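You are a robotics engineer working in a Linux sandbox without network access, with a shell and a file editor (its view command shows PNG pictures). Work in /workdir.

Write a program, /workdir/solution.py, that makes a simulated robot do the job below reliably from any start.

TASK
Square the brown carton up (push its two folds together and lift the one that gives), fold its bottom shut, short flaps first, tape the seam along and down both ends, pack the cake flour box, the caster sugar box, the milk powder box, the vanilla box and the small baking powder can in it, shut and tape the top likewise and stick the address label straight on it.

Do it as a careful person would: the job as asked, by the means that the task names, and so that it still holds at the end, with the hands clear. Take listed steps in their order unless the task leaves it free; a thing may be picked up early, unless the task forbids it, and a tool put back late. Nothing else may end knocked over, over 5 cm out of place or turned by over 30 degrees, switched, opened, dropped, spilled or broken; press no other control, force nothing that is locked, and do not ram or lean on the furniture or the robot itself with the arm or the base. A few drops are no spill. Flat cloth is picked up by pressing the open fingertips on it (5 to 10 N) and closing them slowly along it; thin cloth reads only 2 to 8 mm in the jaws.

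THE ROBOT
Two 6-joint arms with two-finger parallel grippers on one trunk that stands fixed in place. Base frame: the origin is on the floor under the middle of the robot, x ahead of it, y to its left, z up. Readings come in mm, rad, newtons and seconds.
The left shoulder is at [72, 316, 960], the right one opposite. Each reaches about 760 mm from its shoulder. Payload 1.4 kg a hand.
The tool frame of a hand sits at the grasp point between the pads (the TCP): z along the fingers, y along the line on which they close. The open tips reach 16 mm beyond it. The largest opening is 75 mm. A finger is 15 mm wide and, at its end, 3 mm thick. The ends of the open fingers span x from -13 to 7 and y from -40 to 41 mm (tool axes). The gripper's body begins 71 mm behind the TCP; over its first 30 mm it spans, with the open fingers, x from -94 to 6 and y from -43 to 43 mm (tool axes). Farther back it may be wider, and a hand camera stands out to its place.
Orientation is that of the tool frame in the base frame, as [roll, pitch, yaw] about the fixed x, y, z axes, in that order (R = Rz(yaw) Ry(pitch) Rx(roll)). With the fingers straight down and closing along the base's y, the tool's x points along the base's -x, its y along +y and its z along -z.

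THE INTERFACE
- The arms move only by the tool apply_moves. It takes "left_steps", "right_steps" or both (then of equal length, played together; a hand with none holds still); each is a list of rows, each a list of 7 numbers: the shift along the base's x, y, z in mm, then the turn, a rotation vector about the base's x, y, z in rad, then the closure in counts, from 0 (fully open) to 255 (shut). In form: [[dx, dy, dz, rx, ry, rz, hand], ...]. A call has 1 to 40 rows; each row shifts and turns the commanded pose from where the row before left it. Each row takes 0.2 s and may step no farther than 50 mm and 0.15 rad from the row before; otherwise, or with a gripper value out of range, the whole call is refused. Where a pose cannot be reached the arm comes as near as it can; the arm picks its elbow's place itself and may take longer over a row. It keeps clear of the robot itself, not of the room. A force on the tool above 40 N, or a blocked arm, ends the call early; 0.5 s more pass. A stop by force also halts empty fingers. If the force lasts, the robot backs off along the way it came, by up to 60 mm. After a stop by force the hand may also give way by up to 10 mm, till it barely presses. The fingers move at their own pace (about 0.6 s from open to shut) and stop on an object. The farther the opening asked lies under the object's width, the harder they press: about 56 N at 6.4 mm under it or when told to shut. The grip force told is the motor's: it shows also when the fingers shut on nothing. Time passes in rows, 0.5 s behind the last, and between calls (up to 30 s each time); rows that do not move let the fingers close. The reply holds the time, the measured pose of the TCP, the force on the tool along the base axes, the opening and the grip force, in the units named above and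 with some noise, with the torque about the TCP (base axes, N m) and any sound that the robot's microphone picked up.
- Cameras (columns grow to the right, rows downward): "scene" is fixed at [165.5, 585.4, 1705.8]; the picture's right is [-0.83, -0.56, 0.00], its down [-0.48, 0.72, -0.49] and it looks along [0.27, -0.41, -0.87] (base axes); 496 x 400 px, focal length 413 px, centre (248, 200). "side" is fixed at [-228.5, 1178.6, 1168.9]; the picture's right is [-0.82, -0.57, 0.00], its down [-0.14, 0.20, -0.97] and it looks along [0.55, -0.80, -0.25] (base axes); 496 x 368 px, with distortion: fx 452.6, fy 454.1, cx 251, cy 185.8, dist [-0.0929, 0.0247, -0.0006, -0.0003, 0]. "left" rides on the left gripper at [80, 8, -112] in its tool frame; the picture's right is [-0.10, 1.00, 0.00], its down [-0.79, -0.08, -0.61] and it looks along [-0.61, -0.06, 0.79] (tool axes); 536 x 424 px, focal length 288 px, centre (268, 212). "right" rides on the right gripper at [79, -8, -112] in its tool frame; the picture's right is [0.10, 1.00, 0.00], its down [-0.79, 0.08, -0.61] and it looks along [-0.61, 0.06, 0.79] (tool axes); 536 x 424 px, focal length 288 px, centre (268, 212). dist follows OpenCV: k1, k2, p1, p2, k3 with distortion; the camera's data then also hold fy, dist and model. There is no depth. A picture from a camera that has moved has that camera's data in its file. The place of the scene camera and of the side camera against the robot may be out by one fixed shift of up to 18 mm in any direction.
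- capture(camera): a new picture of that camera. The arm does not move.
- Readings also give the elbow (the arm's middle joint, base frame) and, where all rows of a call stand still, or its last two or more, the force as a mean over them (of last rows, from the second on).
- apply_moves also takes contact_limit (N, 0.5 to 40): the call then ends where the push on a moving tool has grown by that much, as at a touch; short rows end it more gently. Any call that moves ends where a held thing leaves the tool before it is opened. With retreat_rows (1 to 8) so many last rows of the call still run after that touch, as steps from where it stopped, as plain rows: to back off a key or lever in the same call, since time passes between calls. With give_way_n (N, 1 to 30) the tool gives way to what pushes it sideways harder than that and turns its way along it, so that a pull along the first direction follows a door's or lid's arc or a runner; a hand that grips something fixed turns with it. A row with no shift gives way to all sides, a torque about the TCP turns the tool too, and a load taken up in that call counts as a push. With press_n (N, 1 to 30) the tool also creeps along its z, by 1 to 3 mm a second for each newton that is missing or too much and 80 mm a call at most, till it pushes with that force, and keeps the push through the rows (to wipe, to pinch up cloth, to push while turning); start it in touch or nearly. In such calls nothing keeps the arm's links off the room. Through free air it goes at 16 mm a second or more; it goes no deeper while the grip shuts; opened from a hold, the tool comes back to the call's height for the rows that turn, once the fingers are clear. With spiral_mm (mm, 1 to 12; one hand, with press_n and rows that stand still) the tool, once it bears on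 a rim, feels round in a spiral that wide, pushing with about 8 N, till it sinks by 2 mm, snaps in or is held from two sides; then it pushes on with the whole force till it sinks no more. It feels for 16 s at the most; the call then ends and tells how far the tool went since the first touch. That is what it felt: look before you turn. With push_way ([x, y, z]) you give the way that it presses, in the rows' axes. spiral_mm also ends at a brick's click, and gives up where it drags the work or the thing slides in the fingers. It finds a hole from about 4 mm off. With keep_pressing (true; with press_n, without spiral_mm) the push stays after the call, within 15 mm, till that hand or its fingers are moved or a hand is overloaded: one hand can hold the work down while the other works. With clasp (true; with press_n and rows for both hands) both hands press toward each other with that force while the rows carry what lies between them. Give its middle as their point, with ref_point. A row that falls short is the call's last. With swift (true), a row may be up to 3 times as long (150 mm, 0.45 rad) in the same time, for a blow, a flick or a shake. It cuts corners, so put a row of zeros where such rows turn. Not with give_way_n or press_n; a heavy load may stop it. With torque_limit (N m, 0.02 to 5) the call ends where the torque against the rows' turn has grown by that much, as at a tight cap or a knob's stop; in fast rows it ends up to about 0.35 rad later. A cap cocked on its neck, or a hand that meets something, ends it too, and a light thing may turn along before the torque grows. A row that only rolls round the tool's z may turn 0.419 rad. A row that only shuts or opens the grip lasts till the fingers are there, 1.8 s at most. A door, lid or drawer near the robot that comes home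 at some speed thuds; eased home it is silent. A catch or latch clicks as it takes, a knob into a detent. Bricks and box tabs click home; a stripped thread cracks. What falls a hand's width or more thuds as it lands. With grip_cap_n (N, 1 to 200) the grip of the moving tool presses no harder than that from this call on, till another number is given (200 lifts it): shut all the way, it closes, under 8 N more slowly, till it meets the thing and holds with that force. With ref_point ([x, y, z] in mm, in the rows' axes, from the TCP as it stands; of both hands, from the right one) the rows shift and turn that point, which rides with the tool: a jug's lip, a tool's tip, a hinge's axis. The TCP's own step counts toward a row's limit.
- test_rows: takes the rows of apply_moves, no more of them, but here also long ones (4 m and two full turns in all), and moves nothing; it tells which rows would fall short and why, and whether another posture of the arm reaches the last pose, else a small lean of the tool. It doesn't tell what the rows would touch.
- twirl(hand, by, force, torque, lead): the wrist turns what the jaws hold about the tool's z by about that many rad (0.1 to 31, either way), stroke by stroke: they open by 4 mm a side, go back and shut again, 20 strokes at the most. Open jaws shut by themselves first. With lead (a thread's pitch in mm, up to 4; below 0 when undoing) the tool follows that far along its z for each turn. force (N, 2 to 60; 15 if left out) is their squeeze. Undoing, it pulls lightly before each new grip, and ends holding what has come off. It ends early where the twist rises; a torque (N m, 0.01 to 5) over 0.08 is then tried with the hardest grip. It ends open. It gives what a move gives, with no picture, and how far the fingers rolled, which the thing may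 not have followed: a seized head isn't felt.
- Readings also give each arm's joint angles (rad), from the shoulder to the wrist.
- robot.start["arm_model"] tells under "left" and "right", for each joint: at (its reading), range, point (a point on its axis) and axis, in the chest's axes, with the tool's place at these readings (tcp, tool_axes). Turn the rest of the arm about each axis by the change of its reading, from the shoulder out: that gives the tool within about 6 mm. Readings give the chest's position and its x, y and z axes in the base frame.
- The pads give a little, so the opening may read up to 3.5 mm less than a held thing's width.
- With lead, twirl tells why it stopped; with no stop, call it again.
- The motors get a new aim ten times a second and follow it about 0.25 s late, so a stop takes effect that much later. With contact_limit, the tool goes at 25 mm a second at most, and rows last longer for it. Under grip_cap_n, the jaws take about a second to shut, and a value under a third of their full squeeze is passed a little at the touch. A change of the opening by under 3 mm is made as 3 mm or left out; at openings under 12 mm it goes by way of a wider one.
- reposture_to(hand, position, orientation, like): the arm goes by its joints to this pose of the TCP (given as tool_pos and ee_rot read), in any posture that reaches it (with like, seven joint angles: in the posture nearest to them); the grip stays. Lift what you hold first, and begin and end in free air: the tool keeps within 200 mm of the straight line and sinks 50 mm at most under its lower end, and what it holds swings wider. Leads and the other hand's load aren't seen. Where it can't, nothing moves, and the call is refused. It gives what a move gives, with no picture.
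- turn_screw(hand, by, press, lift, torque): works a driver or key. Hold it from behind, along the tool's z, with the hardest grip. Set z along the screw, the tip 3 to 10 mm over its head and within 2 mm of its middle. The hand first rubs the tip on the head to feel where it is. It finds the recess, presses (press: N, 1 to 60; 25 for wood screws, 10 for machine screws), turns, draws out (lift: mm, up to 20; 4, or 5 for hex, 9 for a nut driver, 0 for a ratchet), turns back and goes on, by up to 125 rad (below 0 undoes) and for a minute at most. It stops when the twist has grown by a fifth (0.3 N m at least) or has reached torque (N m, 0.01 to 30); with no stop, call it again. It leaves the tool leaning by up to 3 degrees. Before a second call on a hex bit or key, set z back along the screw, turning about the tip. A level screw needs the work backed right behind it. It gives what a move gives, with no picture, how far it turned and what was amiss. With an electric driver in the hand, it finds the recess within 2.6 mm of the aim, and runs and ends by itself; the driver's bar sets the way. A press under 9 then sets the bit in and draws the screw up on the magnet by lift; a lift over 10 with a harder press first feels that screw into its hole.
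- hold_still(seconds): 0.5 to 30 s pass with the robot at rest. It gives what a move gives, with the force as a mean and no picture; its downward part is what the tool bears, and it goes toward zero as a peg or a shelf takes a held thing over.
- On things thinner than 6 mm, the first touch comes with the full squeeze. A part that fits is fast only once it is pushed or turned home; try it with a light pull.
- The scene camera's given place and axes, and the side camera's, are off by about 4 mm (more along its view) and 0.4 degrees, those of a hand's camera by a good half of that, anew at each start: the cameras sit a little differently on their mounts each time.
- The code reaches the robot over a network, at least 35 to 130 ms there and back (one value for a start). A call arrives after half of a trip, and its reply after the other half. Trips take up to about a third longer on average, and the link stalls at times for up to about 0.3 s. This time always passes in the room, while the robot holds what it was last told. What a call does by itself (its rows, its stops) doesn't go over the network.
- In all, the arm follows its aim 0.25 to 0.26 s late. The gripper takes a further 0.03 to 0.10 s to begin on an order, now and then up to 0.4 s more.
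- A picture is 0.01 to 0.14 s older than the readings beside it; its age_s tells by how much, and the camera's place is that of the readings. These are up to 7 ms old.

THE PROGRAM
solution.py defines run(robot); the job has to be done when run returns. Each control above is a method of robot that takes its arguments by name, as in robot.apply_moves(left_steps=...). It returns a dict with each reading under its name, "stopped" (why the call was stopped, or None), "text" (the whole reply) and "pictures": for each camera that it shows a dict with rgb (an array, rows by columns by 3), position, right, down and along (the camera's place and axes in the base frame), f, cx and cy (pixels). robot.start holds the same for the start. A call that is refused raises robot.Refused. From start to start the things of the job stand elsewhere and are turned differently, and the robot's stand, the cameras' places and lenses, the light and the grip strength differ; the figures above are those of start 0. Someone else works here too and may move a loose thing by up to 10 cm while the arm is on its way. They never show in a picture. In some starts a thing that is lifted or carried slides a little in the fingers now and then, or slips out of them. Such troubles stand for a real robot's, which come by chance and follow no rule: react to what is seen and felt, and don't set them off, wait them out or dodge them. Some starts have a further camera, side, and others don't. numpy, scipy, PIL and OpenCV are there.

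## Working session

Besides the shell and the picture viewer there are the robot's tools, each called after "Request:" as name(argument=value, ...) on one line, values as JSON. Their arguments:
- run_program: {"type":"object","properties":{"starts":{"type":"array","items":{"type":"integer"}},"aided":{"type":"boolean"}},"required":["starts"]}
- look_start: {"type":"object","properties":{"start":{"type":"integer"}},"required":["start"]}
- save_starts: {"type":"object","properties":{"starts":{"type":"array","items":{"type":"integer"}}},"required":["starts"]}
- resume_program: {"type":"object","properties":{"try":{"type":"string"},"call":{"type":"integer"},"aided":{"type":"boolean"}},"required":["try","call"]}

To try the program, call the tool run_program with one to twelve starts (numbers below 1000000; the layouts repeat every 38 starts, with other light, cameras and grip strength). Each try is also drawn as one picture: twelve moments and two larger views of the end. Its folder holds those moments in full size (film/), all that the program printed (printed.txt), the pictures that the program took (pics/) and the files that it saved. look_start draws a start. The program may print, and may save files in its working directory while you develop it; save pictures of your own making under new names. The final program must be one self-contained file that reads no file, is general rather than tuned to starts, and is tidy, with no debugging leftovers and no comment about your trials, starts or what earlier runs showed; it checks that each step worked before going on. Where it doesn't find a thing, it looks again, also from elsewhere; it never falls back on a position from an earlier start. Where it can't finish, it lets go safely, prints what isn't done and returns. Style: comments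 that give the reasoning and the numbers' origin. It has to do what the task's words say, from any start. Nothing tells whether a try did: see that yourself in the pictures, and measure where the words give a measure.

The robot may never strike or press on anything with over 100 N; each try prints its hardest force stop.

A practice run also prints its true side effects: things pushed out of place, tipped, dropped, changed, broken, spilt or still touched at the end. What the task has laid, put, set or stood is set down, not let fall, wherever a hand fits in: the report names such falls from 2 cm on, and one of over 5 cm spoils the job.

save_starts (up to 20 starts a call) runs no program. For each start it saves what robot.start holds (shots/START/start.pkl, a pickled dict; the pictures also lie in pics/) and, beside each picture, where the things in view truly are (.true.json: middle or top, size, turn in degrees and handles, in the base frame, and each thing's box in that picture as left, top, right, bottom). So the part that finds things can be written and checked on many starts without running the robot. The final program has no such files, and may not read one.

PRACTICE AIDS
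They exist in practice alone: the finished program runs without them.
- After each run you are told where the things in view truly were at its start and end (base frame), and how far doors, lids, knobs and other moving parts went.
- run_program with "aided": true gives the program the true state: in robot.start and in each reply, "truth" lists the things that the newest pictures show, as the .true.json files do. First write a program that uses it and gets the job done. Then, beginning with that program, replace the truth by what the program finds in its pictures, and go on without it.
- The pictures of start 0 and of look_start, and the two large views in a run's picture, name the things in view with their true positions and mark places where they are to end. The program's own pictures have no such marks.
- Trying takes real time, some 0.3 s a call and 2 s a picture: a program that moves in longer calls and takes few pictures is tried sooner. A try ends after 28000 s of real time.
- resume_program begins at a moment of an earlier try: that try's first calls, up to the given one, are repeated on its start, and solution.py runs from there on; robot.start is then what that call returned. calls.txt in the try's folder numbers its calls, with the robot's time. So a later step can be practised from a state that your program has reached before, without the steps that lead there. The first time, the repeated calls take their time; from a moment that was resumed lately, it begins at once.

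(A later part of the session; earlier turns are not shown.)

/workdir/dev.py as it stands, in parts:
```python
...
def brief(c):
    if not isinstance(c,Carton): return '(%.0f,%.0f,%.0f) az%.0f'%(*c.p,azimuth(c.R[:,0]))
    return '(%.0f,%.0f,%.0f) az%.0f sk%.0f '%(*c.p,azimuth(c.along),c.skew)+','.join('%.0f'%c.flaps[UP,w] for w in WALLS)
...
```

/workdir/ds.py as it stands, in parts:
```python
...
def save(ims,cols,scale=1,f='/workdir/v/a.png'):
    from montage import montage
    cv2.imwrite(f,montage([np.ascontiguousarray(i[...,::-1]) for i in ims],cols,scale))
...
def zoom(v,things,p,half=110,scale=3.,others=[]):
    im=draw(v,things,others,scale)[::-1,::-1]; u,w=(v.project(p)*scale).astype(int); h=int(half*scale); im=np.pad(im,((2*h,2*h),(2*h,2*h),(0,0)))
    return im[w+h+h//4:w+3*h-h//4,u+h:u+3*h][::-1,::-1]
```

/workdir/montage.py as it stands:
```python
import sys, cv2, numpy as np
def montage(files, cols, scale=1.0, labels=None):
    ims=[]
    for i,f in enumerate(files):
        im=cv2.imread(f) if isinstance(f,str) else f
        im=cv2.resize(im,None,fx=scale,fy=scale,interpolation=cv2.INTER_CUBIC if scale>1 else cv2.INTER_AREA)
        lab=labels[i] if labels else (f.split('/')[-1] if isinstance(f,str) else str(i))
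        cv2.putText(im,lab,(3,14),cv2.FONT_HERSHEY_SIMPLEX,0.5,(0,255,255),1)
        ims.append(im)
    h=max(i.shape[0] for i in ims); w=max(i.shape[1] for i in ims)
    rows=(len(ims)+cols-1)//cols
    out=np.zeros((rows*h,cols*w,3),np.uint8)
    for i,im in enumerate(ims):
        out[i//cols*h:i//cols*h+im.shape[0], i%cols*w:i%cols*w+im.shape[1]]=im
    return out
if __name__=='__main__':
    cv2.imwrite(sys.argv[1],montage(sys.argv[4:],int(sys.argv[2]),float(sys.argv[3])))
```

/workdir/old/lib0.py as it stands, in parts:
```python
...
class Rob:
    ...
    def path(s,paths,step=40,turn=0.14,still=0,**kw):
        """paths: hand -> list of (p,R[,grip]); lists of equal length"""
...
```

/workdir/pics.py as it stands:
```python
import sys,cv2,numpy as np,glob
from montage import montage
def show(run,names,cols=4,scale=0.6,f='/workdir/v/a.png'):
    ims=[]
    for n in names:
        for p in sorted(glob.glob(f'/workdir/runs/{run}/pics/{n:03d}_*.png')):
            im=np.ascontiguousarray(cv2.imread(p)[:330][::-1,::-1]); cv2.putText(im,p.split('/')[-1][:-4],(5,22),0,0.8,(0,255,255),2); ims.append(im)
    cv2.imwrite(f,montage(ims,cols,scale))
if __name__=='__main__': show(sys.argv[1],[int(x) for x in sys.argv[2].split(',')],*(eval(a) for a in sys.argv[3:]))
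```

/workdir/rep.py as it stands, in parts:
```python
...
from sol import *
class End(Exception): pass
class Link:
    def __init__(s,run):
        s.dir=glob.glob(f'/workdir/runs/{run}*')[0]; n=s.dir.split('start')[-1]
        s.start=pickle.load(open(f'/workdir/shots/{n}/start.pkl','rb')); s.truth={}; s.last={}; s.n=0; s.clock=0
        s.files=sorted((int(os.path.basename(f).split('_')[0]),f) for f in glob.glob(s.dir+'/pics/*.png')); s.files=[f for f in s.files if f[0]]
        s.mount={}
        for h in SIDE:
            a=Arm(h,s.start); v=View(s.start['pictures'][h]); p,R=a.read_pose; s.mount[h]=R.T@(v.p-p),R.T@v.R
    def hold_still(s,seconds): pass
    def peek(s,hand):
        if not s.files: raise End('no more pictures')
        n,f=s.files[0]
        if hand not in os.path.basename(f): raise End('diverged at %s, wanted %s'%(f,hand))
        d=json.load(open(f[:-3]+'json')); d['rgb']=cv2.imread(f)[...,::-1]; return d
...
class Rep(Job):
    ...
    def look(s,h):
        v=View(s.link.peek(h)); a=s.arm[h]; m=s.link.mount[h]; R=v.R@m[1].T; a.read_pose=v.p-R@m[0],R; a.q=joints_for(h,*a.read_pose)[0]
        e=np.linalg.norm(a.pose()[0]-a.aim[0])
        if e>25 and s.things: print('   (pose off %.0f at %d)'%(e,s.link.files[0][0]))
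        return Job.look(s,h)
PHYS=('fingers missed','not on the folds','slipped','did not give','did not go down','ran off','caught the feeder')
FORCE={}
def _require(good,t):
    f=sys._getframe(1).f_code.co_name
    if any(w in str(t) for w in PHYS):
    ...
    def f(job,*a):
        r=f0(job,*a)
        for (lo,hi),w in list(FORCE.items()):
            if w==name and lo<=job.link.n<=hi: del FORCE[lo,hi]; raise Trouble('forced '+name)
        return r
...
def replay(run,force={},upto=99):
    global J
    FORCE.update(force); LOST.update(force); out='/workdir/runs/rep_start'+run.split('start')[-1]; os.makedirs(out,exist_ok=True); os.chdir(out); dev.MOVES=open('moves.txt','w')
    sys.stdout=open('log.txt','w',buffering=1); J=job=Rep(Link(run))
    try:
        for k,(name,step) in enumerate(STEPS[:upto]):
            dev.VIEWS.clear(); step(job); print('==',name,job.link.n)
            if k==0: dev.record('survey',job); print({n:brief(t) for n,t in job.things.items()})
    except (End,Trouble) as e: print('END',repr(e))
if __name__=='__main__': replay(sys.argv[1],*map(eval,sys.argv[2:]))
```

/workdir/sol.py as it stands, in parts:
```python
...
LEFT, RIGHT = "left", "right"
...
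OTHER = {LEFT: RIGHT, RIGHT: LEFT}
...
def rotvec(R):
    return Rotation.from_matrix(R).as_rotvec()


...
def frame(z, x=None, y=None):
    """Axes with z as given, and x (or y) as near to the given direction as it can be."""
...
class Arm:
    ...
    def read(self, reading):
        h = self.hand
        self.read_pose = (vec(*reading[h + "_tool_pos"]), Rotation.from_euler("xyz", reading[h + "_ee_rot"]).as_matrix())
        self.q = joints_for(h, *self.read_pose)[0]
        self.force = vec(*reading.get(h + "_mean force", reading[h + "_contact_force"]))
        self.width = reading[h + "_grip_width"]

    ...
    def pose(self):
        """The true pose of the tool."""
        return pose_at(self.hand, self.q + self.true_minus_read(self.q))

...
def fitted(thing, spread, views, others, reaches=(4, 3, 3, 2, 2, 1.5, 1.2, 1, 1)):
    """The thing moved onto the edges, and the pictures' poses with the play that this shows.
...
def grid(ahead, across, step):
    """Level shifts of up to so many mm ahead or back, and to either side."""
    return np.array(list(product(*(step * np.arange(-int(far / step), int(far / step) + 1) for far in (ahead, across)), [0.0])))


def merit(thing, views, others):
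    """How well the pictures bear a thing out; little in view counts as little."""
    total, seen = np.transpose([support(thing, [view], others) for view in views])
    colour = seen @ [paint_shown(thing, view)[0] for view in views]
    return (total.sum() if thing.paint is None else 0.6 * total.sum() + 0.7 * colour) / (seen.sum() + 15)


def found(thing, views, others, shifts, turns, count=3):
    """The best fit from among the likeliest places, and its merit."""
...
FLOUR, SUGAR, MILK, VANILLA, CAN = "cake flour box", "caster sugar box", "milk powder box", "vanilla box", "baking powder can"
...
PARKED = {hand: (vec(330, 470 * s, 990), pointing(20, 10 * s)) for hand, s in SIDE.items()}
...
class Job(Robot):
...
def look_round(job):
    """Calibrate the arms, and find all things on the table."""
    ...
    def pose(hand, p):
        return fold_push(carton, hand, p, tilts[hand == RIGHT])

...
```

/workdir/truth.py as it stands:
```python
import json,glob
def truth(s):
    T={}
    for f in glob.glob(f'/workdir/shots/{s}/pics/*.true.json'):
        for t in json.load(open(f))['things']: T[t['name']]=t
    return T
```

```bash
cd /workdir && python3 - <<'E'
s=open('rep.py').read()
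s=s.replace("""        if e>25 and s.things: print('   (pose off %.0f at %d)'%(e,s.link.files[0][0]))
""","""        if e>25 and s.things: print('   (pose off %.0f at %d)'%(e,s.link.files[0][0]))
        if TRIAL:
            if e>90: os._exit(3)
            TRIAL[1]-=1
            if TRIAL[1]<0: os.write(TRIAL[0],b'k'); TRIAL.clear()
""")
s=s.replace("""        if hand not in os.path.basename(f): raise""","""        if hand not in os.path.basename(f) and TRIAL: os._exit(3)
        if hand not in os.path.basename(f): raise""")
s=s.replace("class End(Exception): pass","""class End(Exception): pass
TRIAL=[]
stays0=sol.stays
def _stays(*a):
    # try the computed verdict in a child; if the recorded pictures then don't follow, take the other one
    v=stays0(*a)
    if TRIAL: os.write(TRIAL[0],b'k'); TRIAL.clear()
    r,w=os.pipe(); sys.stdout.flush()
    if os.fork()==0: os.close(r); TRIAL[:]=w,3; return v
    os.close(w)
    if os.read(r,1): os._exit(0)
    print('   (flipped verdict at %d to %s)'%(J.link.n,not v)); return not v
sol.stays=_stays""")
s=s.replace("""    except (End,Trouble) as e: print('END',repr(e))""","""    except (End,Trouble) as e: print('END',repr(e))
    else: print('END')
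    if TRIAL: os.write(TRIAL[0],b'k')""")
open('rep.py','w').write(s)
E
cat > rp.sh <<'E'
# replay and wait for the end: rp.sh run [force]
cd /workdir; export OPENBLAS_NUM_THREADS=1; python3 rep.py "$@" 2>&1 | cat
E
cat runs/rep_start204/log.txt | tail -32 | cut -c1-200; bash rp.sh 088_start210; tail -42 runs/rep_start210/log.txt | cut -c1-220
```

```text
== finding the things 40
{'leaflet': '(628,140,743) az8', 'carton': '(422,76,746) az65 sk2 0,0,0,0', 'board': '(476,-316,743) az15', 'cake flour box': '(513,440,763) az94', 'caster sugar box': '(429,433,761) az94', 'milk powd
#59 release_gun:4 gun (577,-251,779) az-64 m0.91/1v 0s 
== readying the tape gun 59
#77 find_lying:1 carton (424,67,749) az84 sk2 0,0,0,0 m0.54/2v 1s 
#116 find_lying:1 carton (443,157,819) az81 sk93 0,0,0,0 m0.59/2v 1s 
== squaring the carton up 116
#134 handle:19 carton (439,82,867) az116 sk73 0,1,-1,-4 m0.60/2v 2s 
== standing it up 134
#149 handle:19 carton (434,64,866) az115 sk76 1,-1,-1,-4 m0.58/2v 2s 
#165 handle:19 carton (449,48,866) az116 sk91 0,-0,-1,-4 m0.61/2v 2s 
#178 bend_short_flap:17 carton (449,54,866) az117 sk89 44,-0,-0,-5 m0.61/2v 2s 
#191 bend_short_flap:17 carton (448,56,865) az116 sk85 48,39,-0,-10 m0.58/2v 2s 
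#205 fold_short_flaps:14 carton (449,54,864) az115 sk87 89,77,-0,-13 m0.60/2v 1s 
   c 215 crease:17 [33. 34. 49.]  the carton is not where it was
While trying to fold a long flap: the carton is not where it was.
   (pose off 254 at 234)
END End('diverged at /workdir/runs/088_start204/pics/246_left.png, wanted right')
#565 pack:35 carton (407,87,793) az95 sk92 -36,-34,-8,-7 m0.60/2v 1s 
== packing 565
#577 bend_short_flap:17 carton (409,92,794) az95 sk93 47,-30,-10,-7 m0.60/2v 2s 
#590 bend_short_flap:17 carton (409,89,793) az95 sk93 46,41,-9,-9 m0.59/2v 1s 
#602 fold_short_flaps:14 carton (409,90,791) az96 sk93 77,75,-8,-12 m0.61/2v 1s 
   c 607 act:3 [27. 33.]  the carton is not where it was
While trying to fold a long flap: the carton is not where it was.
#621 attempt:9 carton (410,90,791) az96 sk92 76,74,-8,-12 m0.60/4v 5s 
#631 act:7 carton (424,100,790) az102 sk92 77,75,-8,-13 m0.59/2v 2s 
#644 act:7 carton (423,102,790) az104 sk92 76,74,-7,-14 m0.59/2v 2s 
#662 crease:32 carton (424,102,790) az104 sk92 76,74,-7,-15 m0.59/2v 2s 
While trying to fold a long flap: the flap did not keep its crease.
   (pose off 142 at 665)
   (flipped verdict at 653 to False)
   c 653 crease:17 [42. 43. 23.]  the carton is not where it was
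While trying to fold a long flap: the carton is not where it was.
#666 attempt:9 carton (423,102,790) az104 sk92 76,74,-7,-12 m0.59/4v 5s 
#689 crease:32 carton (424,105,792) az103 sk92 84,88,37,-11 m0.58/2v 2s 
   c 694 act:3 [30. 34.]  the carton is not where it was
While trying to fold a long flap: the carton is not where it was.
#707 attempt:9 carton (423,104,792) az103 sk92 84,88,37,-10 m0.59/4v 5s 
#718 act:7 carton (424,119,791) az107 sk92 84,89,37,-11 m0.58/2v 2s 
#734 crease:32 carton (419,122,791) az108 sk90 86,87,37,18 m0.52/2v 1s 
#747 flatten:16 carton (419,122,791) az108 sk90 85,86,37,48 m0.53/2v 1s 
== folding the top shut 747
#750 find_gun:7 gun (506,-249,779) az-58 m0.94/1v 0s 
#811 release_gun:4 gun (505,-248,779) az-59 m0.94/1v 0s 
#815 check_strip:2 carton (427,125,790) az106 sk91 86,86,38,25 m0.53/2v 1s 
   (pose off 265 at 818)
   tape .............   tape .....
   (pose off 261 at 822)
   tape .............   tape .....
   (pose off 274 at 828)
   tape .............   tape .....
While trying to tape the seam: the tape has not taken everywhere.
   (pose off 172 at 832)
   (pose off 228 at 837)
#837 look_again:4 carton (425,127,790) az106 sk91 84,85,35,26 m0.60/2v 3s 
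   (pose off 228 at 869)
   (pose off 137 at 879)
#879 find_gun:7 gun (505,-247,779) az-59 m0.69/2v 4s 
END End('diverged at /workdir/runs/088_start210/pics/882_left.png, wanted right')
```

```bash
cd /workdir && for d in runs/08[3-6]_start*; do echo $d; grep -E "^#[0-9]+ (crease|flatten)" $d/log.txt | awk '{print "   "$2,$6,$7,$10,$11,$12,$13,$14}'; grep -E "^[0-9]+ flatten" $d/moves.txt | sed -n '4p;9p' | cut -c1-110; done 2>/dev/null | head -120
```

```text
runs/083_start121
runs/084_start121
runs/085_start121
runs/086_start115
   crease:31 sk88 87,89,41,-7 d(3,2,-1) r(-0,1,-0.2) sk-1 -1,0,1,-4 
   crease:31 sk88 87,89,40,28 d(3,2,-2) r(-0,1,-0.1) sk-0 -0,-0,1,-1 
   flatten:15 sk87 89,89,41,52 d(2,3,-1) r(0,1,0.3) sk-1 0,-0,-6,5 
   crease:31 sk92 84,88,38,-9 d(4,0,-0) r(0,1,0.2) sk0 1,0,2,-4 
   crease:31 sk90 86,86,37,24 d(2,0,-1) r(0,1,0.1) sk-0 2,0,3,-0 
   flatten:15 sk90 87,87,42,43 d(1,1,-1) r(0,1,0.3) sk-0 0,1,1,1 
231 flatten:14  l[366  97 996] e[ 0 -5  3] r[ 0 -1 -1] F[ 1  0 -2] w0.0
666 flatten:14  l[367 174 924] e[2 3 4] r[ 1 -1  0] F[ 0  1 -2] w0.0
runs/086_start118
   crease:31 sk88 89,89,42,-5 d(1,-2,-2) r(-0,1,0.1) sk-0 1,0,1,-3 
   crease:31 sk88 88,87,41,29 d(1,-0,-3) r(-0,1,0.4) sk-0 1,-1,1,-1 
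   flatten:15 sk87 90,88,46,47 d(1,-3,-3) r(-0,2,0.6) sk-0 1,-1,0,0 
   crease:31 sk91 85,90,42,-9 d(0,-2,-0) r(-0,1,-0.2) sk-1 1,2,2,-2 
   crease:31 sk90 87,86,39,29 d(-0,-1,-2) r(0,1,0.4) sk-1 2,0,2,-0 
   flatten:15 sk90 86,88,46,48 d(-0,-2,-2) r(0,1,0.6) sk-1 -1,0,-2,0 
207 flatten:14  l[422  65 992] e[ 1 -1 -1] r[ 1 -1 -1] F[ 0  0 -2] w0.0
768 flatten:14  l[469  -4 916] e[-1  2 -3] r[ 2 -1  0] F[ 0  1 -2] w0.0
runs/086_start123
   crease:31 sk88 89,87,44,-7 d(4,1,-2) r(-0,0,0.3) sk1 1,-0,3,-3 
   crease:31 sk88 89,87,42,28 d(3,2,-3) r(-1,1,0.3) sk0 0,-1,1,-1 
   flatten:15 sk88 91,88,47,48 d(2,-1,-2) r(-0,1,0.6) sk0 2,-1,1,1 
   crease:31 sk93 83,88,43,-13 d(3,2,-2) r(-1,0,0.3) sk0 -1,-0,2,-5 
   crease:31 sk90 86,87,39,26 d(2,0,-2) r(-0,1,0.6) sk-1 2,0,2,0 
   flatten:15 sk90 88,87,44,48 d(1,2,-2) r(0,1,0.5) sk-1 0,0,-3,1 
211 flatten:14  l[439  86 994] e[ 1 -3  2] r[ 1 -1 -1] F[ 0  0 -2] w0.0
646 flatten:14  l[455  67 921] e[ 2 -2  1] r[ 1 -1 -1] F[ 0  0 -2] w0.0
runs/086_start127
   crease:31 sk88 89,89,41,-5 d(5,0,-1) r(-0,1,0.1) sk0 1,0,0,-3 
   crease:31 sk88 89,87,38,28 d(4,1,-1) r(-1,1,0.1) sk0 1,-1,-3,-1 
   flatten:15 sk88 90,88,39,47 d(4,0,-1) r(-1,1,-0.2) sk1 1,-2,-8,0 
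   crease:31 sk93 84,91,38,-11 d(4,1,1) r(-0,-0,-0.1) sk0 3,3,3,-2 
   crease:31 sk91 86,85,32,26 d(4,-0,-1) r(-0,0,0.2) sk0 1,1,3,-0 
   crease:31 sk90 87,86,38,26 d(4,1,0) r(-0,1,0.2) sk0 1,1,2,-0 
   flatten:15 sk90 86,87,42,47 d(4,-0,-0) r(-0,1,0.1) sk-0 -0,1,-4,1 
219 flatten:14  l[445  93 993] e[ 1 -1 -1] r[ 1 -1  0] F[ 1  0 -2] w0.0
684 flatten:14  l[423 128 926] e[1 3 4] r[ 2 -1  0] F[ 1  0 -2] w0.0
runs/086_start131
   crease:31 sk88 91,90,43,-8 d(4,3,-1) r(-0,0,-0.0) sk0 2,1,2,-3 
   crease:31 sk88 89,88,42,28 d(3,2,-2) r(-0,1,0.2) sk0 1,-1,1,-1 
   flatten:15 sk88 89,89,45,47 d(3,2,-3) r(-0,1,0.1) sk0 1,-0,-2,0 
   crease:31 sk92 85,91,42,-8 d(4,2,1) r(-0,-0,-0.3) sk-0 2,2,3,-1 
   crease:31 sk91 85,86,37,28 d(3,1,-2) r(0,1,0.3) sk0 1,0,3,-0 
   flatten:15 sk90 88,86,39,51 d(2,2,-3) r(-0,1,0.1) sk-0 1,-1,-9,3 
236 flatten:14  l[437  74 993] e[ 0 -3 -1] r[ 1  0 -1] F[ 0  1 -1] w0.0
644 flatten:14  l[412 104 924] e[ 2 -1  4] r[ 1 -1  0] F[ 0  0 -2] w0.0
runs/086_start136
   crease:31 sk87 91,93,38,-5 d(2,1,-1) r(0,0,0.1) sk-0 2,3,3,-1 
   crease:31 sk87 87,90,38,29 d(1,2,-3) r(-0,1,0.0) sk-0 -1,0,3,-0 
   flatten:15 sk87 88,89,47,50 d(-0,3,-4) r(0,1,-0.3) sk-1 -1,-0,-1,2 
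   crease:31 sk92 83,89,37,-10 d(1,1,-2) r(0,0,0.2) sk-0 1,1,2,-3 
   crease:31 sk90 85,84,31,26 d(0,1,-4) r(1,1,0.3) sk-0 1,0,3,-1 
   crease:31 sk89 85,85,38,26 d(1,2,-3) r(1,1,0.2) sk-1 -0,-0,1,-1 
   flatten:15 sk90 86,86,46,47 d(1,1,-4) r(0,1,0.2) sk-0 -1,-0,-0,0 
221 flatten:14  l[371  73 994] e[-2 -1  2] r[ 0 -1 -1] F[-1  0 -2] w0.0
655 flatten:14  l[371  97 923] e[3 0 5] r[ 1 -2  0] F[ 0  0 -2] w0.0
runs/086_start141
   crease:31 sk87 90,92,44,-9 d(2,1,-3) r(0,1,-0.1) sk-1 1,2,3,-3 
   crease:31 sk87 89,91,43,29 d(1,2,-2) r(-0,1,-0.2) sk-1 1,1,2,0 
   flatten:15 sk87 89,89,46,47 d(2,1,-4) r(-0,2,-0.0) sk-1 -0,-1,-1,-0 
   crease:31 sk93 85,89,42,-10 d(3,-0,-2) r(1,1,0.5) sk-0 2,1,3,-3 
   crease:31 sk90 88,86,38,23 d(1,1,-3) r(1,1,0.6) sk-0 3,1,3,0 
   flatten:15 sk90 86,88,40,48 d(1,3,-3) r(0,1,-0.0) sk-0 -1,1,-7,1 
255 flatten:14  l[400 103 995] e[ 1 -3  1] r[ 0  0 -1] F[ 0  0 -2] w0.0
672 flatten:14  l[416 106 920] e[2 0 2] r[ 1 -1 -1] F[ 0  1 -2] w0.0
runs/086_start146
   crease:31 sk88 88,89,42,-9 d(2,1,-3) r(-1,1,-0.2) sk1 -0,-1,1,-6 
   crease:31 sk87 88,88,41,28 d(1,-0,-3) r(-0,2,0.4) sk-0 -0,-2,0,-1 
   flatten:15 sk87 90,88,45,47 d(0,0,-3) r(-0,2,0.3) sk-0 1,-1,-2,0 
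   crease:31 sk92 85,89,42,-12 d(2,1,-1) r(0,1,0.2) sk-1 2,0,2,-4 
   crease:31 sk90 87,86,39,29 d(1,-1,-2) r(1,1,1.1) sk-0 2,-0,2,-0 
   flatten:15 sk92 89,86,47,48 d(-1,-0,-1) r(1,1,0.6) sk1 2,-1,0,1 
203 flatten:14  l[405  84 993] e[ 0 -2  0] r[ 0 -1 -1] F[-1  0 -2] w0.0
673 flatten:14  l[454  29 919] e[-1 -2 -1] r[1 0 0] F[ 0  1 -2] w0.0
```

```bash
cd /workdir && for d in runs/086_start*; do echo $d; grep -E "^[0-9]+ flatten:12" $d/moves.txt | cut -c1-110;  grep -E "^[0-9]+ crease:(26|27|28)" $d/moves.txt | grep -E "crease:26" | cut -c1-110; done 2>/dev/null | head -70; grep -E "^[0-9]+ (flatten|crease)" runs/086_start127/moves.txt | tail -32 | cut -c1-150
```

```text
runs/086_start115
199 crease:26  l[331 134 934] e[7 0 0] r[ 1 -3  1] F[ 2 -1  5] w2.5
215 crease:26  l[379 150 950] e[-1 -1  0] r[-1  1  0] F[1 1 6] w2.5
622 crease:26  l[346 213 863] e[ 0  1 -1] r[0 0 1] F[-2 -2  7] w2.5
650 crease:26  l[385 223 875] e[ 0 -2 -5] r[ 0  1 -1] F[0 1 8] w2.5
runs/086_start118
175 crease:26  l[378  94 932] e[ 1 -2  1] r[ 0 -1  0] F[-2 -1  6] w2.7
191 crease:26  l[429 114 950] e[-2 -2  2] r[-1  0  0] F[-1  1  8] w2.7
736 crease:26  l[432  22 859] e[-1  1  1] r[ 0 -1  0] F[-1  1  6] w2.7
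752 crease:26  l[483  42 876] e[ 0 -4  0] r[ 0  1 -1] F[-1  1  7] w2.7
runs/086_start123
179 crease:26  l[392 115 931] e[5 0 1] r[ 0 -1  0] F[-2  1  6] w2.6
195 crease:26  l[443 138 950] e[-2 -1  2] r[-1  0 -1] F[0 1 6] w2.6
614 crease:26  l[415  92 857] e[ 2 -1  2] r[ 0 -1  0] F[-1  2  7] w2.6
630 crease:26  l[460 125 880] e[-3 -2  4] r[-1  0 -1] F[ 1 -1  7] w2.6
runs/086_start127
187 crease:26  l[399 122 933] e[ 6 -2  2] r[ 0 -1  1] F[-1  1  6] w2.7
203 crease:26  l[450 145 951] e[-1 -1  2] r[-1  0 -1] F[0 1 7] w2.7
636 crease:26  l[380 152 864] e[-1  1 -1] r[0 1 0] F[-6  0  4] w2.7
652 crease:26  l[438 176 876] e[-3 -2 -4] r[-1  2 -1] F[-3  2  9] w2.7
668 crease:26  l[385 156 867] e[3 0 1] r[-1 -2  0] F[-3 -2  6] w2.7
runs/086_start131
204 crease:26  l[394 103 931] e[ 3 -2  0] r[ 0 -1  1] F[-3  1  6] w2.6
220 crease:26  l[445 125 950] e[-2 -1  1] r[-1  0  0] F[0 2 6] w2.6
612 crease:26  l[375 135 857] e[ 0  2 -1] r[ 0 -1  0] F[-4  3  5] w2.6
628 crease:26  l[425 156 877] e[-3 -3  1] r[-1  1 -1] F[0 1 5] w2.6
runs/086_start136
189 crease:26  l[334 109 940] e[5 0 2] r[ 0 -2  0] F[-2  0  7] w2.7
205 crease:26  l[391 120 948] e[ 0 -1 -2] r[0 1 0] F[-1  3  7] w2.7
607 crease:26  l[329 121 865] e[-2 -1  1] r[-1 -1  0] F[-3  0  6] w2.7
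623 crease:26  l[389 138 876] e[ 0 -3 -2] r[ 0  1 -1] F[-2  2  8] w2.7
639 crease:26  l[332 126 865] e[2 0 0] r[-1  0  0] F[-1 -1  7] w2.7
runs/086_start141
223 crease:26  l[360 126 931] e[ 5 -1  0] r[ 0 -1  0] F[0 0 6] w2.6
239 crease:26  l[401 155 949] e[-1  1  0] r[-1  0  0] F[0 0 7] w2.6
640 crease:26  l[382 131 856] e[ 1 -1  0] r[ 0 -1  0] F[-1  2  8] w2.6
656 crease:26  l[428 163 882] e[-5  0  0] r[-1  2  0] F[2 0 7] w2.6
runs/086_start146
171 crease:26  l[364 119 930] e[0 2 1] r[ 0 -1  0] F[-2 -1  6] w2.5
187 crease:26  l[416 139 947] e[ 0 -3  0] r[ 0  0 -1] F[2 0 7] w2.5
641 crease:26  l[419  65 857] e[0 4 0] r[ 0 -1  0] F[-2  0  4] w2.5
657 crease:26  l[471  80 875] e[ 0 -6 -1] r[-1  0 -1] F[-2  0  8] w2.5
605 crease:12  r[463  78 835] e[-2 -1 -5] r[-1  1 -1] F[1 0 5] w0.0
606 crease:16  l[309 179 905] e[-1  2 -4] r[0 0 0] F[3 1 0] w32.1
623 crease:11  l[328 469 986] e[-2 -1 -4] r[0 0 0] F[0 0 2] w0.0 r[462  74 905] e[-2 -5 -2] r[-1 -1  0] F[-6 -3 -2] w0.0
626 crease:12  r[461  79 836] e[-3  1 -3] r[-1  1  0] F[ 0 -1  5] w0.0
627 crease:16  l[307 180 899] e[-4  2 -7] r[1 1 1] F[ 2  2 -1] w32.1
631 crease:17  l[327 134 896] e[0 0 1] r[-1  1 -1] F[0 1 2] w32.1
633 crease:22  l[357 145 889] e[-1  1  0] r[-1  1  0] F[-4  0  6] w2.7
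634 crease:24  r[466  83 923] e[ 2  4 -2] r[ 0 -1  0] F[-1  0 -2] w0.0
635 crease:25  r[ 378 -483 1029] e[ 1 -4  3] r[ 0 -1 -1] F[ 3 -2  2] w0.0
636 crease:26  l[380 152 864] e[-1  1 -1] r[0 1 0] F[-6  0  4] w2.7
638 crease:28  l[366 145 885] e[ 1 -1  0] r[-1  1  0] F[1 1 0] w2.4
640 crease:30  l[372 199 898] e[14  5  3] r[ 0 -1  1] F[-3 -2  1] w29.4
641 crease:31  l[ 272  111 1023] e[-5  0 -3] r[-1  1 -1] F[ 0  0 -2] w29.4 r[ 362  -27 1065] e[-4  1  0] r[0 1 0] F[-4 -3 -2] w0.0
645 crease:16  l[478 240 903] e[-1  1 -2] r[ 0 -1  0] F[-4 -2  0] w32.1 r[ 376 -480 1027] e[-1 -2  2] r[-1  0  0] F[ 3 -2  2] w0.0
649 crease:17  l[492 194 894] e[ 0 -1 -3] r[0 1 0] F[ 4  1 -1] w32.1
651 crease:22  l[462 186 894] e[-1  1 -2] r[-1  4  1] F[3 1 6] w2.7
652 crease:26  l[438 176 876] e[-3 -2 -4] r[-1  2 -1] F[-3  2  9] w2.7
654 crease:28  l[454 182 890] e[-2 -1 -2] r[-1  1 -1] F[-1 -1 -4] w2.7
656 crease:30  l[444 233 903] e[7 4 3] r[0 0 1] F[ 0 -1 -2] w29.7
657 crease:31  l[ 279  109 1024] e[-1 -2 -5] r[-1  0 -1] F[ 1  1 -2] w29.7 r[ 366  -26 1070] e[-4  1  2] r[0 1 0] F[-4 -2 -3] w0.0
661 crease:16  l[350 199 891] e[-5  3 -9] r[2 2 0] F[ 1 -1  1] w32.1 r[ 375 -479 1027] e[-2 -1  2] r[-1  0  0] F[ 3 -2  1] w0.0
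665 crease:17  l[362 148 891] e[ 1 -2  1] r[-1  0 -1] F[ 3  1 -1] w32.1
667 crease:22  l[377 153 881] e[3 0 1] r[-1 -1  0] F[-3 -1  5] w2.7
668 crease:26  l[385 156 867] e[3 0 1] r[-1 -2  0] F[-3 -2  6] w2.7
670 crease:28  l[369 150 890] e[ 3 -1  3] r[-1 -1 -1] F[3 0 0] w2.7
672 crease:30  l[374 202 896] e[14  3  0] r[ 0 -2  1] F[-2 -2  0] w29.7
673 crease:31  l[ 272  112 1024] e[-5  0 -2] r[-1  0 -1] F[ 1  1 -2] w29.7 r[ 364  -25 1068] e[-2  2  2] r[0 1 0] F[-4 -2 -3] w0.0
677 flatten:9  l[430 127 932] e[-4 -1 -4] r[-2  0  1] F[ 0 -2  1] w0.0 r[ 376 -482 1027] e[-1 -4  2] r[-1  0  0] F[ 3 -2  2] w0.0
681 flatten:10  l[432 133 905] e[-3  5 -3] r[ 1  1 -1] F[ 0 -1  2] w0.0
682 flatten:11  l[418 128 845] e[-4  3 -2] r[ 4  0 -1] F[-1 -1 18] w0.0
684 flatten:14  l[423 128 926] e[1 3 4] r[ 2 -1  0] F[ 1  0 -2] w0.0
685 flatten:15  l[ 320  100 1068] e[-1  1  1] r[ 0 -1 -2] F[ 1  2 -2] w0.0 r[ 365  -26 1068] e[-3 -1  1] r[0 1 0] F[-4 -2 -4] w0.0
```

```bash
cd /workdir && grep -hE "^[0-9]+ flatten:11" runs/086_start*/moves.txt | cut -c1-110; grep -hE "^[0-9]+ hold_shut" runs/086_start12*/moves.txt | cut -c1-100 | head -12; python3 pics.py 088_start210 722,733,734,738,746,747,210,222,223,227,235,236 3 0.8; grep -A12 "^673 " runs/088_start210/calls.txt | tr '\n' ';'; grep -B6 -A8 "^687 " runs/088_start210/calls.txt | tr '\n' ';'
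```

```text
229 flatten:11  l[361 102 917] e[-5  0 -1] r[ 2  1 -1] F[ 0  1 16] w0.0
664 flatten:11  l[370 179 853] e[5 7 8] r[ 4 -3  0] F[ 2 -1 13] w0.0
205 flatten:11  l[415  68 918] e[-6  1  1] r[ 3  1 -1] F[-1 -2 19] w0.0
766 flatten:11  l[458  -5 841] e[-13   1  -3] r[ 4  1 -1] F[-4 -2 16] w0.0
209 flatten:11  l[431  91 917] e[-7  3  0] r[ 3  2 -1] F[-1 -1 18] w0.0
644 flatten:11  l[445  70 843] e[-8  1 -1] r[ 3  2 -2] F[-1 -1 16] w0.0
217 flatten:11  l[437  95 919] e[-7  1 -1] r[ 3  2 -1] F[-1 -1 19] w0.0
682 flatten:11  l[418 128 845] e[-4  3 -2] r[ 4  0 -1] F[-1 -1 18] w0.0
234 flatten:11  l[431  77 918] e[-6  0  0] r[ 3  2 -1] F[-2 -1 19] w0.0
642 flatten:11  l[407 109 842] e[-4  4 -3] r[3 0 0] F[ 0  0 10] w0.0
219 flatten:11  l[370  76 916] e[-4  2 -2] r[ 2  0 -1] F[-2  0 15] w0.0
653 flatten:11  l[368 102 843] e[0 6 0] r[ 4 -1 -1] F[ 1  0 11] w0.0
253 flatten:11  l[392 108 916] e[-7  2 -2] r[ 3  2 -1] F[-1 -2 18] w0.0
670 flatten:11  l[409 109 840] e[-4  3 -3] r[ 4  1 -1] F[-1 -2 14] w0.0
201 flatten:11  l[400  87 918] e[-6  1  1] r[ 2  1 -1] F[-2 -1 18] w0.0
671 flatten:11  l[445  31 844] e[-10  -1  -1] r[ 3  2 -1] F[-2  0 18] w0.0
231 hold_shut:10  l[428 114 986] e[-2  1 -3] r[ 0  0 -1] F[0 0 2] w75.0
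235 hold_shut:11  l[429 112 954] e[ 0 -1 -1] r[0 0 0] F[2 0 1] w75.0
236 hold_shut:12  l[430 112 916] e[ 0 -1 -3] r[0 0 0] F[ 0  0 18] w39.8
312 hold_shut:10  l[425 113 960] e[ 2  1 -2] r[0 0 0] F[-5  0 -2] w74.8
316 hold_shut:11  l[421 113 928] e[-2  1  0] r[0 0 0] F[1 1 1] w43.4
317 hold_shut:12  l[419 117 916] e[-5  5 -2] r[2 1 0] F[ 0  2 19] w40.4
666 hold_shut:10  l[442 104 914] e[-1  4 -2] r[ 0  1 -1] F[-4  2 -2] w75.0
670 hold_shut:11  l[443 100 882] e[ 0 -1  0] r[0 0 0] F[0 0 2] w75.0
671 hold_shut:12  l[445 101 842] e[ 2  0 -3] r[1 0 0] F[ 1  1 17] w39.2
750 hold_shut:10  l[446 124 885] e[ 1  1 -2] r[0 0 0] F[1 0 1] w75.0
754 hold_shut:11  l[444 124 854] e[0 1 1] r[0 0 0] F[0 1 1] w43.1
755 hold_shut:12  l[440 128 842] e[-4  5 -1] r[1 1 0] F[-1  1 20] w40.1
673 1387.5 s hold_still;674 1389.3 s apply_moves;675 1390.7 s apply_moves;676 1391.9 s apply_moves;677 1397.5 s apply_moves;678 1399.1 s apply_moves;679 1399.2 s capture;680 1399.2 s capture;681 1405.0 s apply_moves;682 1406.0 s apply_moves;683 1407.0 s apply_moves;684 1407.1 s capture;685 1409.0 s apply_moves;681 1405.0 s apply_moves;682 1406.0 s apply_moves;683 1407.0 s apply_moves;684 1407.1 s capture;685 1409.0 s apply_moves;686 1413.2 s apply_moves;687 1423.9 s hold_still;688 1425.8 s apply_moves;689 1430.3 s apply_moves;690 1431.1 s apply_moves;691 1431.2 s capture;692 1431.3 s capture;693 1437.1 s apply_moves;694 1437.9 s apply_moves;695 1438.0 s capture;
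```

View /workdir/runs/088_start210/film/09_1424s.png

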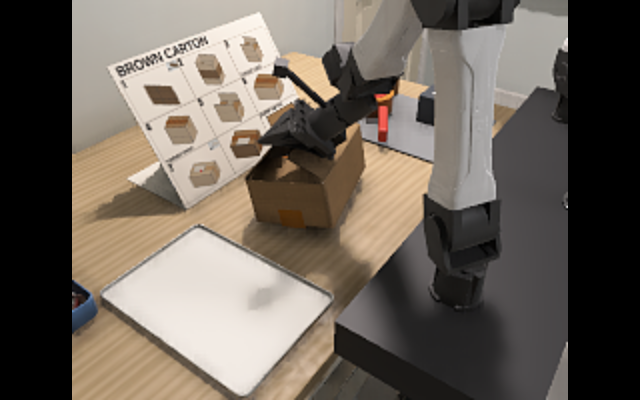

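```bash
cd /workdir && ls runs/088_start206/pics/*.png | sed 's/.*\///;s/.png//' | sort -n | tr '\n' ' ' | cut -c 900-; L=$(ls runs/088_start206/pics/*.png | sed 's/.*\///;s/_.*//' | sort -n | tail -24 | tr '\n' ',' | sed 's/,$//'); python3 pics.py 088_start206 $L 4 0.6
```

```text
 451_left 452_right 463_left 464_right 467_left 468_right 473_left 474_right 481_left 482_right 487_left 488_right 494_left 495_right 499_left 503_left 504_right 507_left 523_left 524_right 527_left 529_left 540_left 549_left 550_right 553_left 563_left 573_left 574_right 576_left 580_left 581_right 584_left 597_left 606_left 607_right 610_left 616_left 617_right 620_left 637_left 638_right 641_left 645_left 651_left 652_right 655_left 671_left 672_right 675_left 
```

View /workdir/v/a.png

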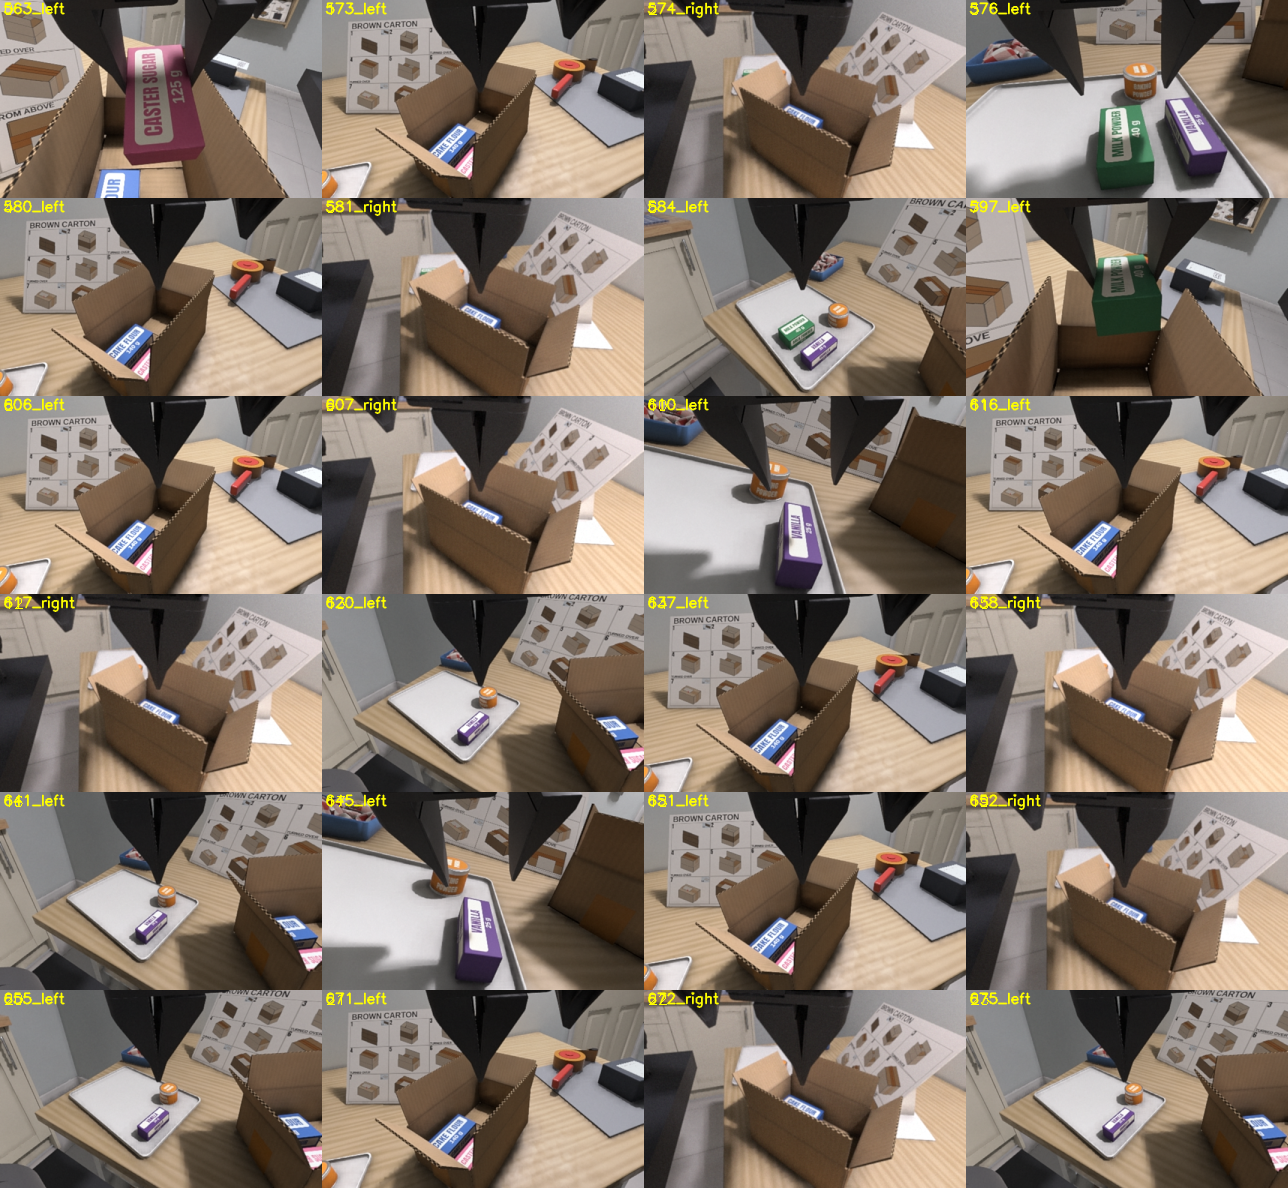

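```bash
cd /workdir && cat >> rep.py <<'E'
def calibrated(run):
    """job after look_round, and a function giving any recorded view"""
    global J
    J=job=Rep(Link(run)); files=list(job.link.files); look_round(job)
    def view(n,width=0):
        job.link.files=[f for f in files if f[0]>=n]; h=LEFT if 'left' in os.path.basename(job.link.files[0][1]) else RIGHT
        o=job.arm[OTHER[h]]; o.aim=PARKED[OTHER[h]]; job.arm[h].width=width; th,job.things=job.things,{}
        v=job.look(h); job.things=th; v.tool=job.arm[h].pose(); return v
    return job,view
E
python3 - <<'E'
s=open('/workdir/rep.py').read()
l="if __name__=='__main__': replay(sys.argv[1],*map(eval,sys.argv[2:]))\n"
open('/workdir/rep.py','w').write(s.replace(l,'')+l)
E
export OPENBLAS_NUM_THREADS=1; cat > /tmp/a.py <<'E'
from rep import *
import ds
job,view=calibrated('088_start206')
print({n:brief(t) for n,t in job.things.items()})
print({h:np.degrees(a.offset) for h,a in job.arm.items()})
ims=[]
t=job.things[VANILLA]
for n,w in ((576,67),(584,0),(610,52),(620,0),(641,0),(645,52),(655,0),(675,0)):
    v=view(n,w); f,m=found(t,[v],[],grid(36,36,6),range(-12,13,3)); f2,vs=fitted(t,(2,2,2,0,0,1),[v],[])
    print(n,brief(f),'%.2f'%m,'here %.2f'%merit(f2,vs,[]),'tool',v.tool[0],np.degrees(rotvec(v.tool[1]@frame(-Z,x=t.R[:,0]).T)), (v.tool[0]-f.p)@f.R)
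    ims.append(ds.zoom(v,[t],t.p,70,2.2))
ds.save(ims,4)
E
python3 - < /tmp/a.py
```

```text
Traceback (most recent call last):
  File "<stdin>", line 3, in <module>
  File "/workdir/rep.py", line 88, in calibrated
    J=job=Rep(Link(run)); files=list(job.link.files); look_round(job)
                                                      ~~~~~~~~~~^^^^^
  File "/workdir/sol.py", line 1621, in look_round
    calibration = survey(job)
  File "/workdir/sol.py", line 844, in survey
    robot.swing({hand: survey_pose(hand, *posture) for hand in SIDE}, speed=160, wait=2)
    ~~~~~~~~~~~^^^^^^^^^^^^^^^^^^^^^^^^^^^^^^^^^^^^^^^^^^^^^^^^^^^^^^^^^^^^^^^^^^^^^^^^^
  File "/workdir/sol.py", line 426, in swing
    self.follow({hand: [pose_at(hand, q) for q in way] for hand, way in ways.items()}, **options)
    ~~~~~~~~~~~^^^^^^^^^^^^^^^^^^^^^^^^^^^^^^^^^^^^^^^^^^^^^^^^^^^^^^^^^^^^^^^^^^^^^^^^^^^^^^^^^^
  File "/workdir/dev.py", line 122, in _follow
    print(s.link.n,where(),o,file=MOVES)
                                  ^^^^^
NameError: name 'MOVES' is not defined
```

```bash
cd /workdir && sed -i 's|^class End(Exception): pass|dev.MOVES=open("/dev/null","w")\nclass End(Exception): pass|' rep.py && export OPENBLAS_NUM_THREADS=1; python3 - < /tmp/a.py
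```

```text
{'leaflet': '(623,152,742) az-16', 'carton': '(403,28,747) az76 sk2 0,0,0,0', 'board': '(449,-341,743) az-4', 'cake flour box': '(421,607,763) az168', 'caster sugar box': '(403,524,761) az168', 'milk powder box': '(343,458,759) az168', 'vanilla box': '(334,390,758) az168', 'baking powder can': '(438,404,763) az0', 'tray': '(398,503,743) az168', 'tape gun': '(457,-265,778) az-5', 'address label': '(358,-406,823) az-3', 'label feeder': '(391,-409,785) az-3'}
{'left': array([ 1.4,  0.2, -0.4,  0.8,  0.1, -1.6]), 'right': array([-0.1,  0.1, -0.2,  4.4,  2.1, -3.7])}
576 (338,393,757) az167 0.59 here 0.15 tool [343.9 457.6 831.4] [ -5.  -24.4   0.1] [  8.2 -64.6  74.5]
584 (335,394,756) az168 0.65 here 0.61 tool [228.1 339.6 995.4] [  6.8 -25.2  54.6] [ 93.7  74.6 239.8]
610 (339,395,757) az168 0.73 here 0.21 tool [335.  409.9 825.5] [-25.5 -25.4   5. ] [  6.6 -13.5  68.7]
620 (334,394,756) az169 0.57 here 0.53 tool [199.1 296.  994. ] [  4.  -25.4  44. ] [114.2 121.9 237.7]
641 (334,395,756) az169 0.59 here 0.55 tool [199.6 295.5 994.9] [  4.2 -25.7  44.4] [113.9 122.6 238.5]
645 (338,396,757) az168 0.73 here 0.20 tool [333.5 412.5 824.4] [-25.8 -25.5   5.6] [  8.1 -15.5  67.7]
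655 (335,395,756) az169 0.58 here 0.57 tool [199.7 297.4 993. ] [  4.5 -25.4  44.9] [114.7 120.6 236.7]
675 (335,394,756) az169 0.55 here 0.54 tool [200.7 297.3 993.5] [  4.2 -25.5  44.9] [113.6 120.8 237.7]
```

View /workdir/v/a.png

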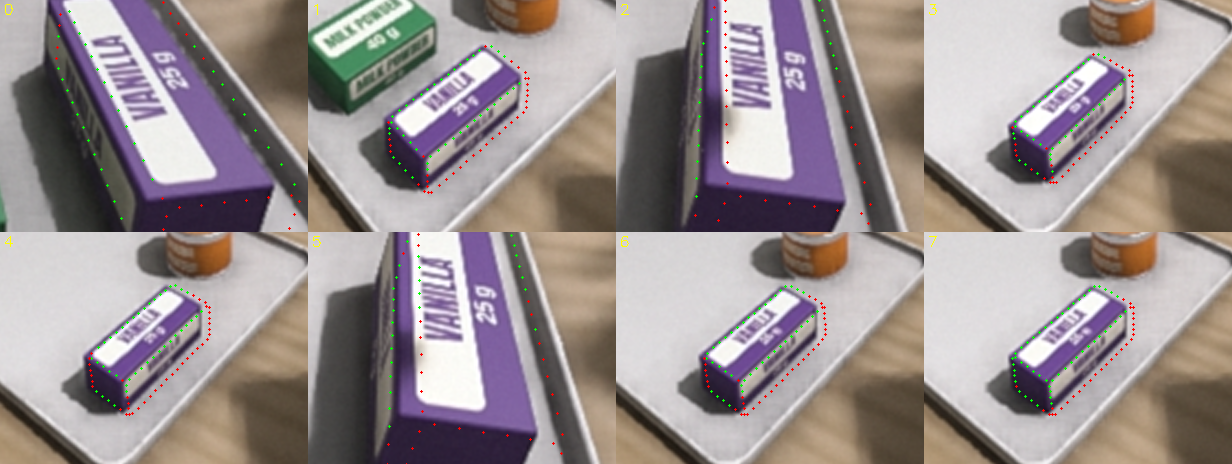

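View /workdir/runs/088_start208/film.png

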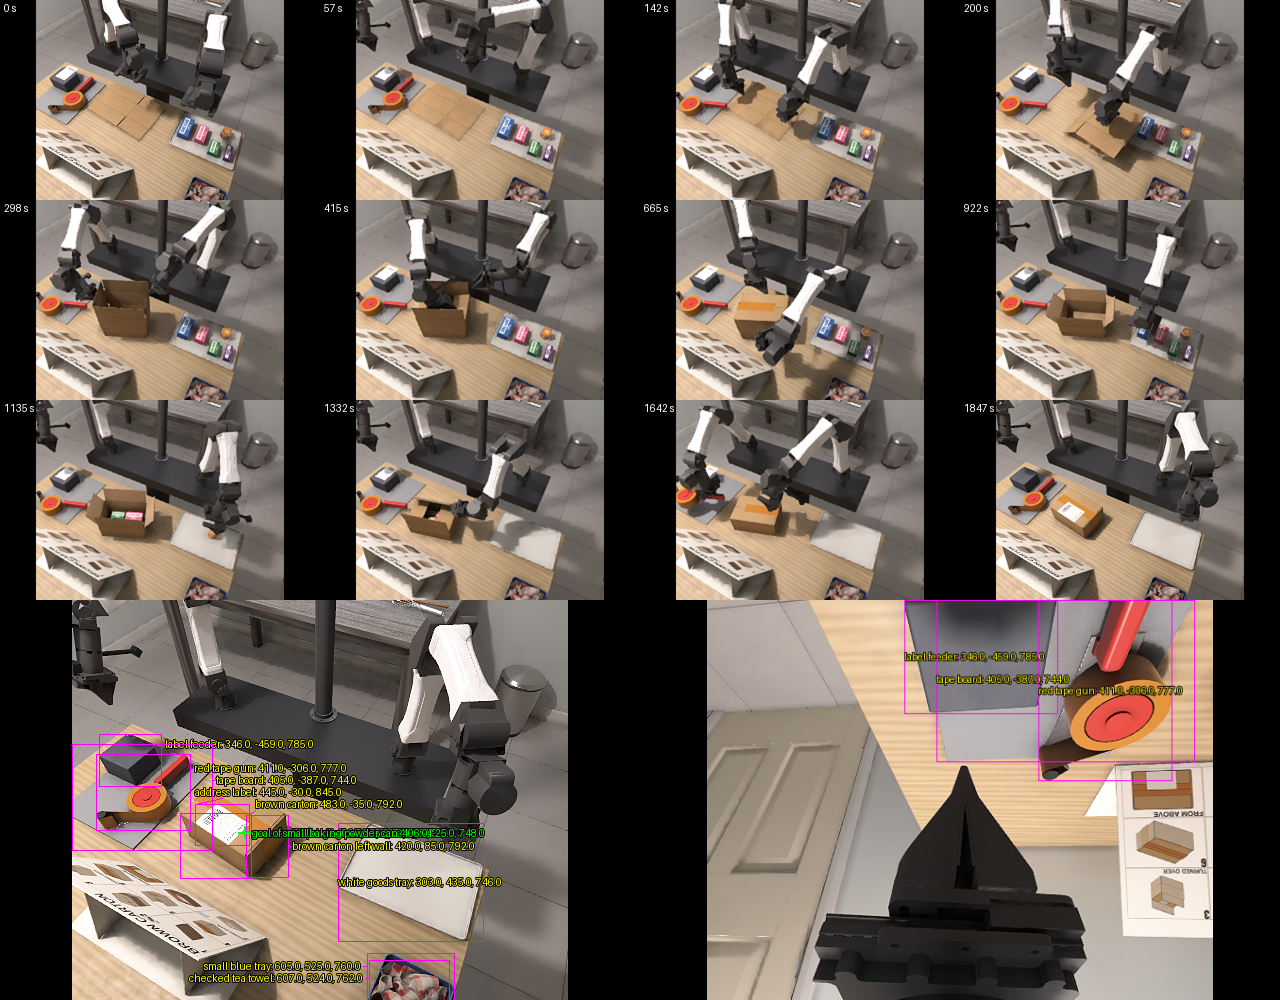

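```bash
cd /workdir && for s in 208 212; do bash rp.sh 088_start$s & done; wait; for s in 208 212; do echo "--- $s"; grep -vE "^\{" runs/rep_start$s/log.txt | grep -E "^ |While|END|==|can|pack" | cut -c1-150 | tail -42; done
```

```text
--- 208
== finding the things 48
== readying the tape gun 67
== squaring the carton up 122
== standing it up 140
   (flipped verdict at 188 to False)
   c 188 fold_short_flaps:9 [48.]  the carton is not where it was
While trying to fold the short flaps: the carton is not where it was.
END End('diverged at /workdir/runs/088_start208/pics/200_right.png, wanted left')
--- 212
== finding the things 40
== readying the tape gun 58
== squaring the carton up 143
== standing it up 161
   c 222 crease:17 [39. 48.]  the carton is not where it was
While trying to fold a long flap: the carton is not where it was.
   c 255 crease:17 [40. 46.]  the carton is not where it was
While trying to fold a long flap: the carton is not where it was.
== folding the bottom shut 296
   tape ############.   tape ##...
   tape ############.   tape #####
   tape #############   tape #####
   tape #############   tape ####.
   tape #############   tape #####
== taping the bottom 444
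   tape .............
== turning the carton over 465
#516 pack:35 carton (370,-35,792) az118 sk92 -35,-32,-9,-10 m0.49/2v 1s 
#538 pack:35 carton (370,-36,791) az117 sk92 -36,-32,-12,-9 m0.51/2v 1s 
#563 pack:35 carton (371,-36,791) az117 sk92 -36,-32,-12,-9 m0.51/2v 1s 
#584 pack:35 carton (370,-36,791) az117 sk92 -36,-31,-12,-10 m0.52/2v 1s 
#607 pack:35 carton (371,-36,791) az117 sk92 -36,-32,-12,-10 m0.51/2v 1s 
== packing 607
While trying to bend a short flap: the flap did not keep its crease.
   c 688 crease:17 [40. 45.]  the carton is not where it was
While trying to fold a long flap: the carton is not where it was.
== folding the top shut 753
   tape #############   tape #####
   c 830 act:3 [32. 40.]  the carton is not where it was
While trying to turn the carton round: the carton is not where it was.
   tape #############   tape #####
== taping the top 924
   c 950 lay_label:9 [36. 41.]  the carton is not where it was
   (pose off 92 at 953)
   (flipped verdict at 950 to True)
   label 953 m0.65/1v [3.7 0.  4.6] [ 0. -0.  0.]
== sticking the label on 972
== putting the tape gun back 986
END
```

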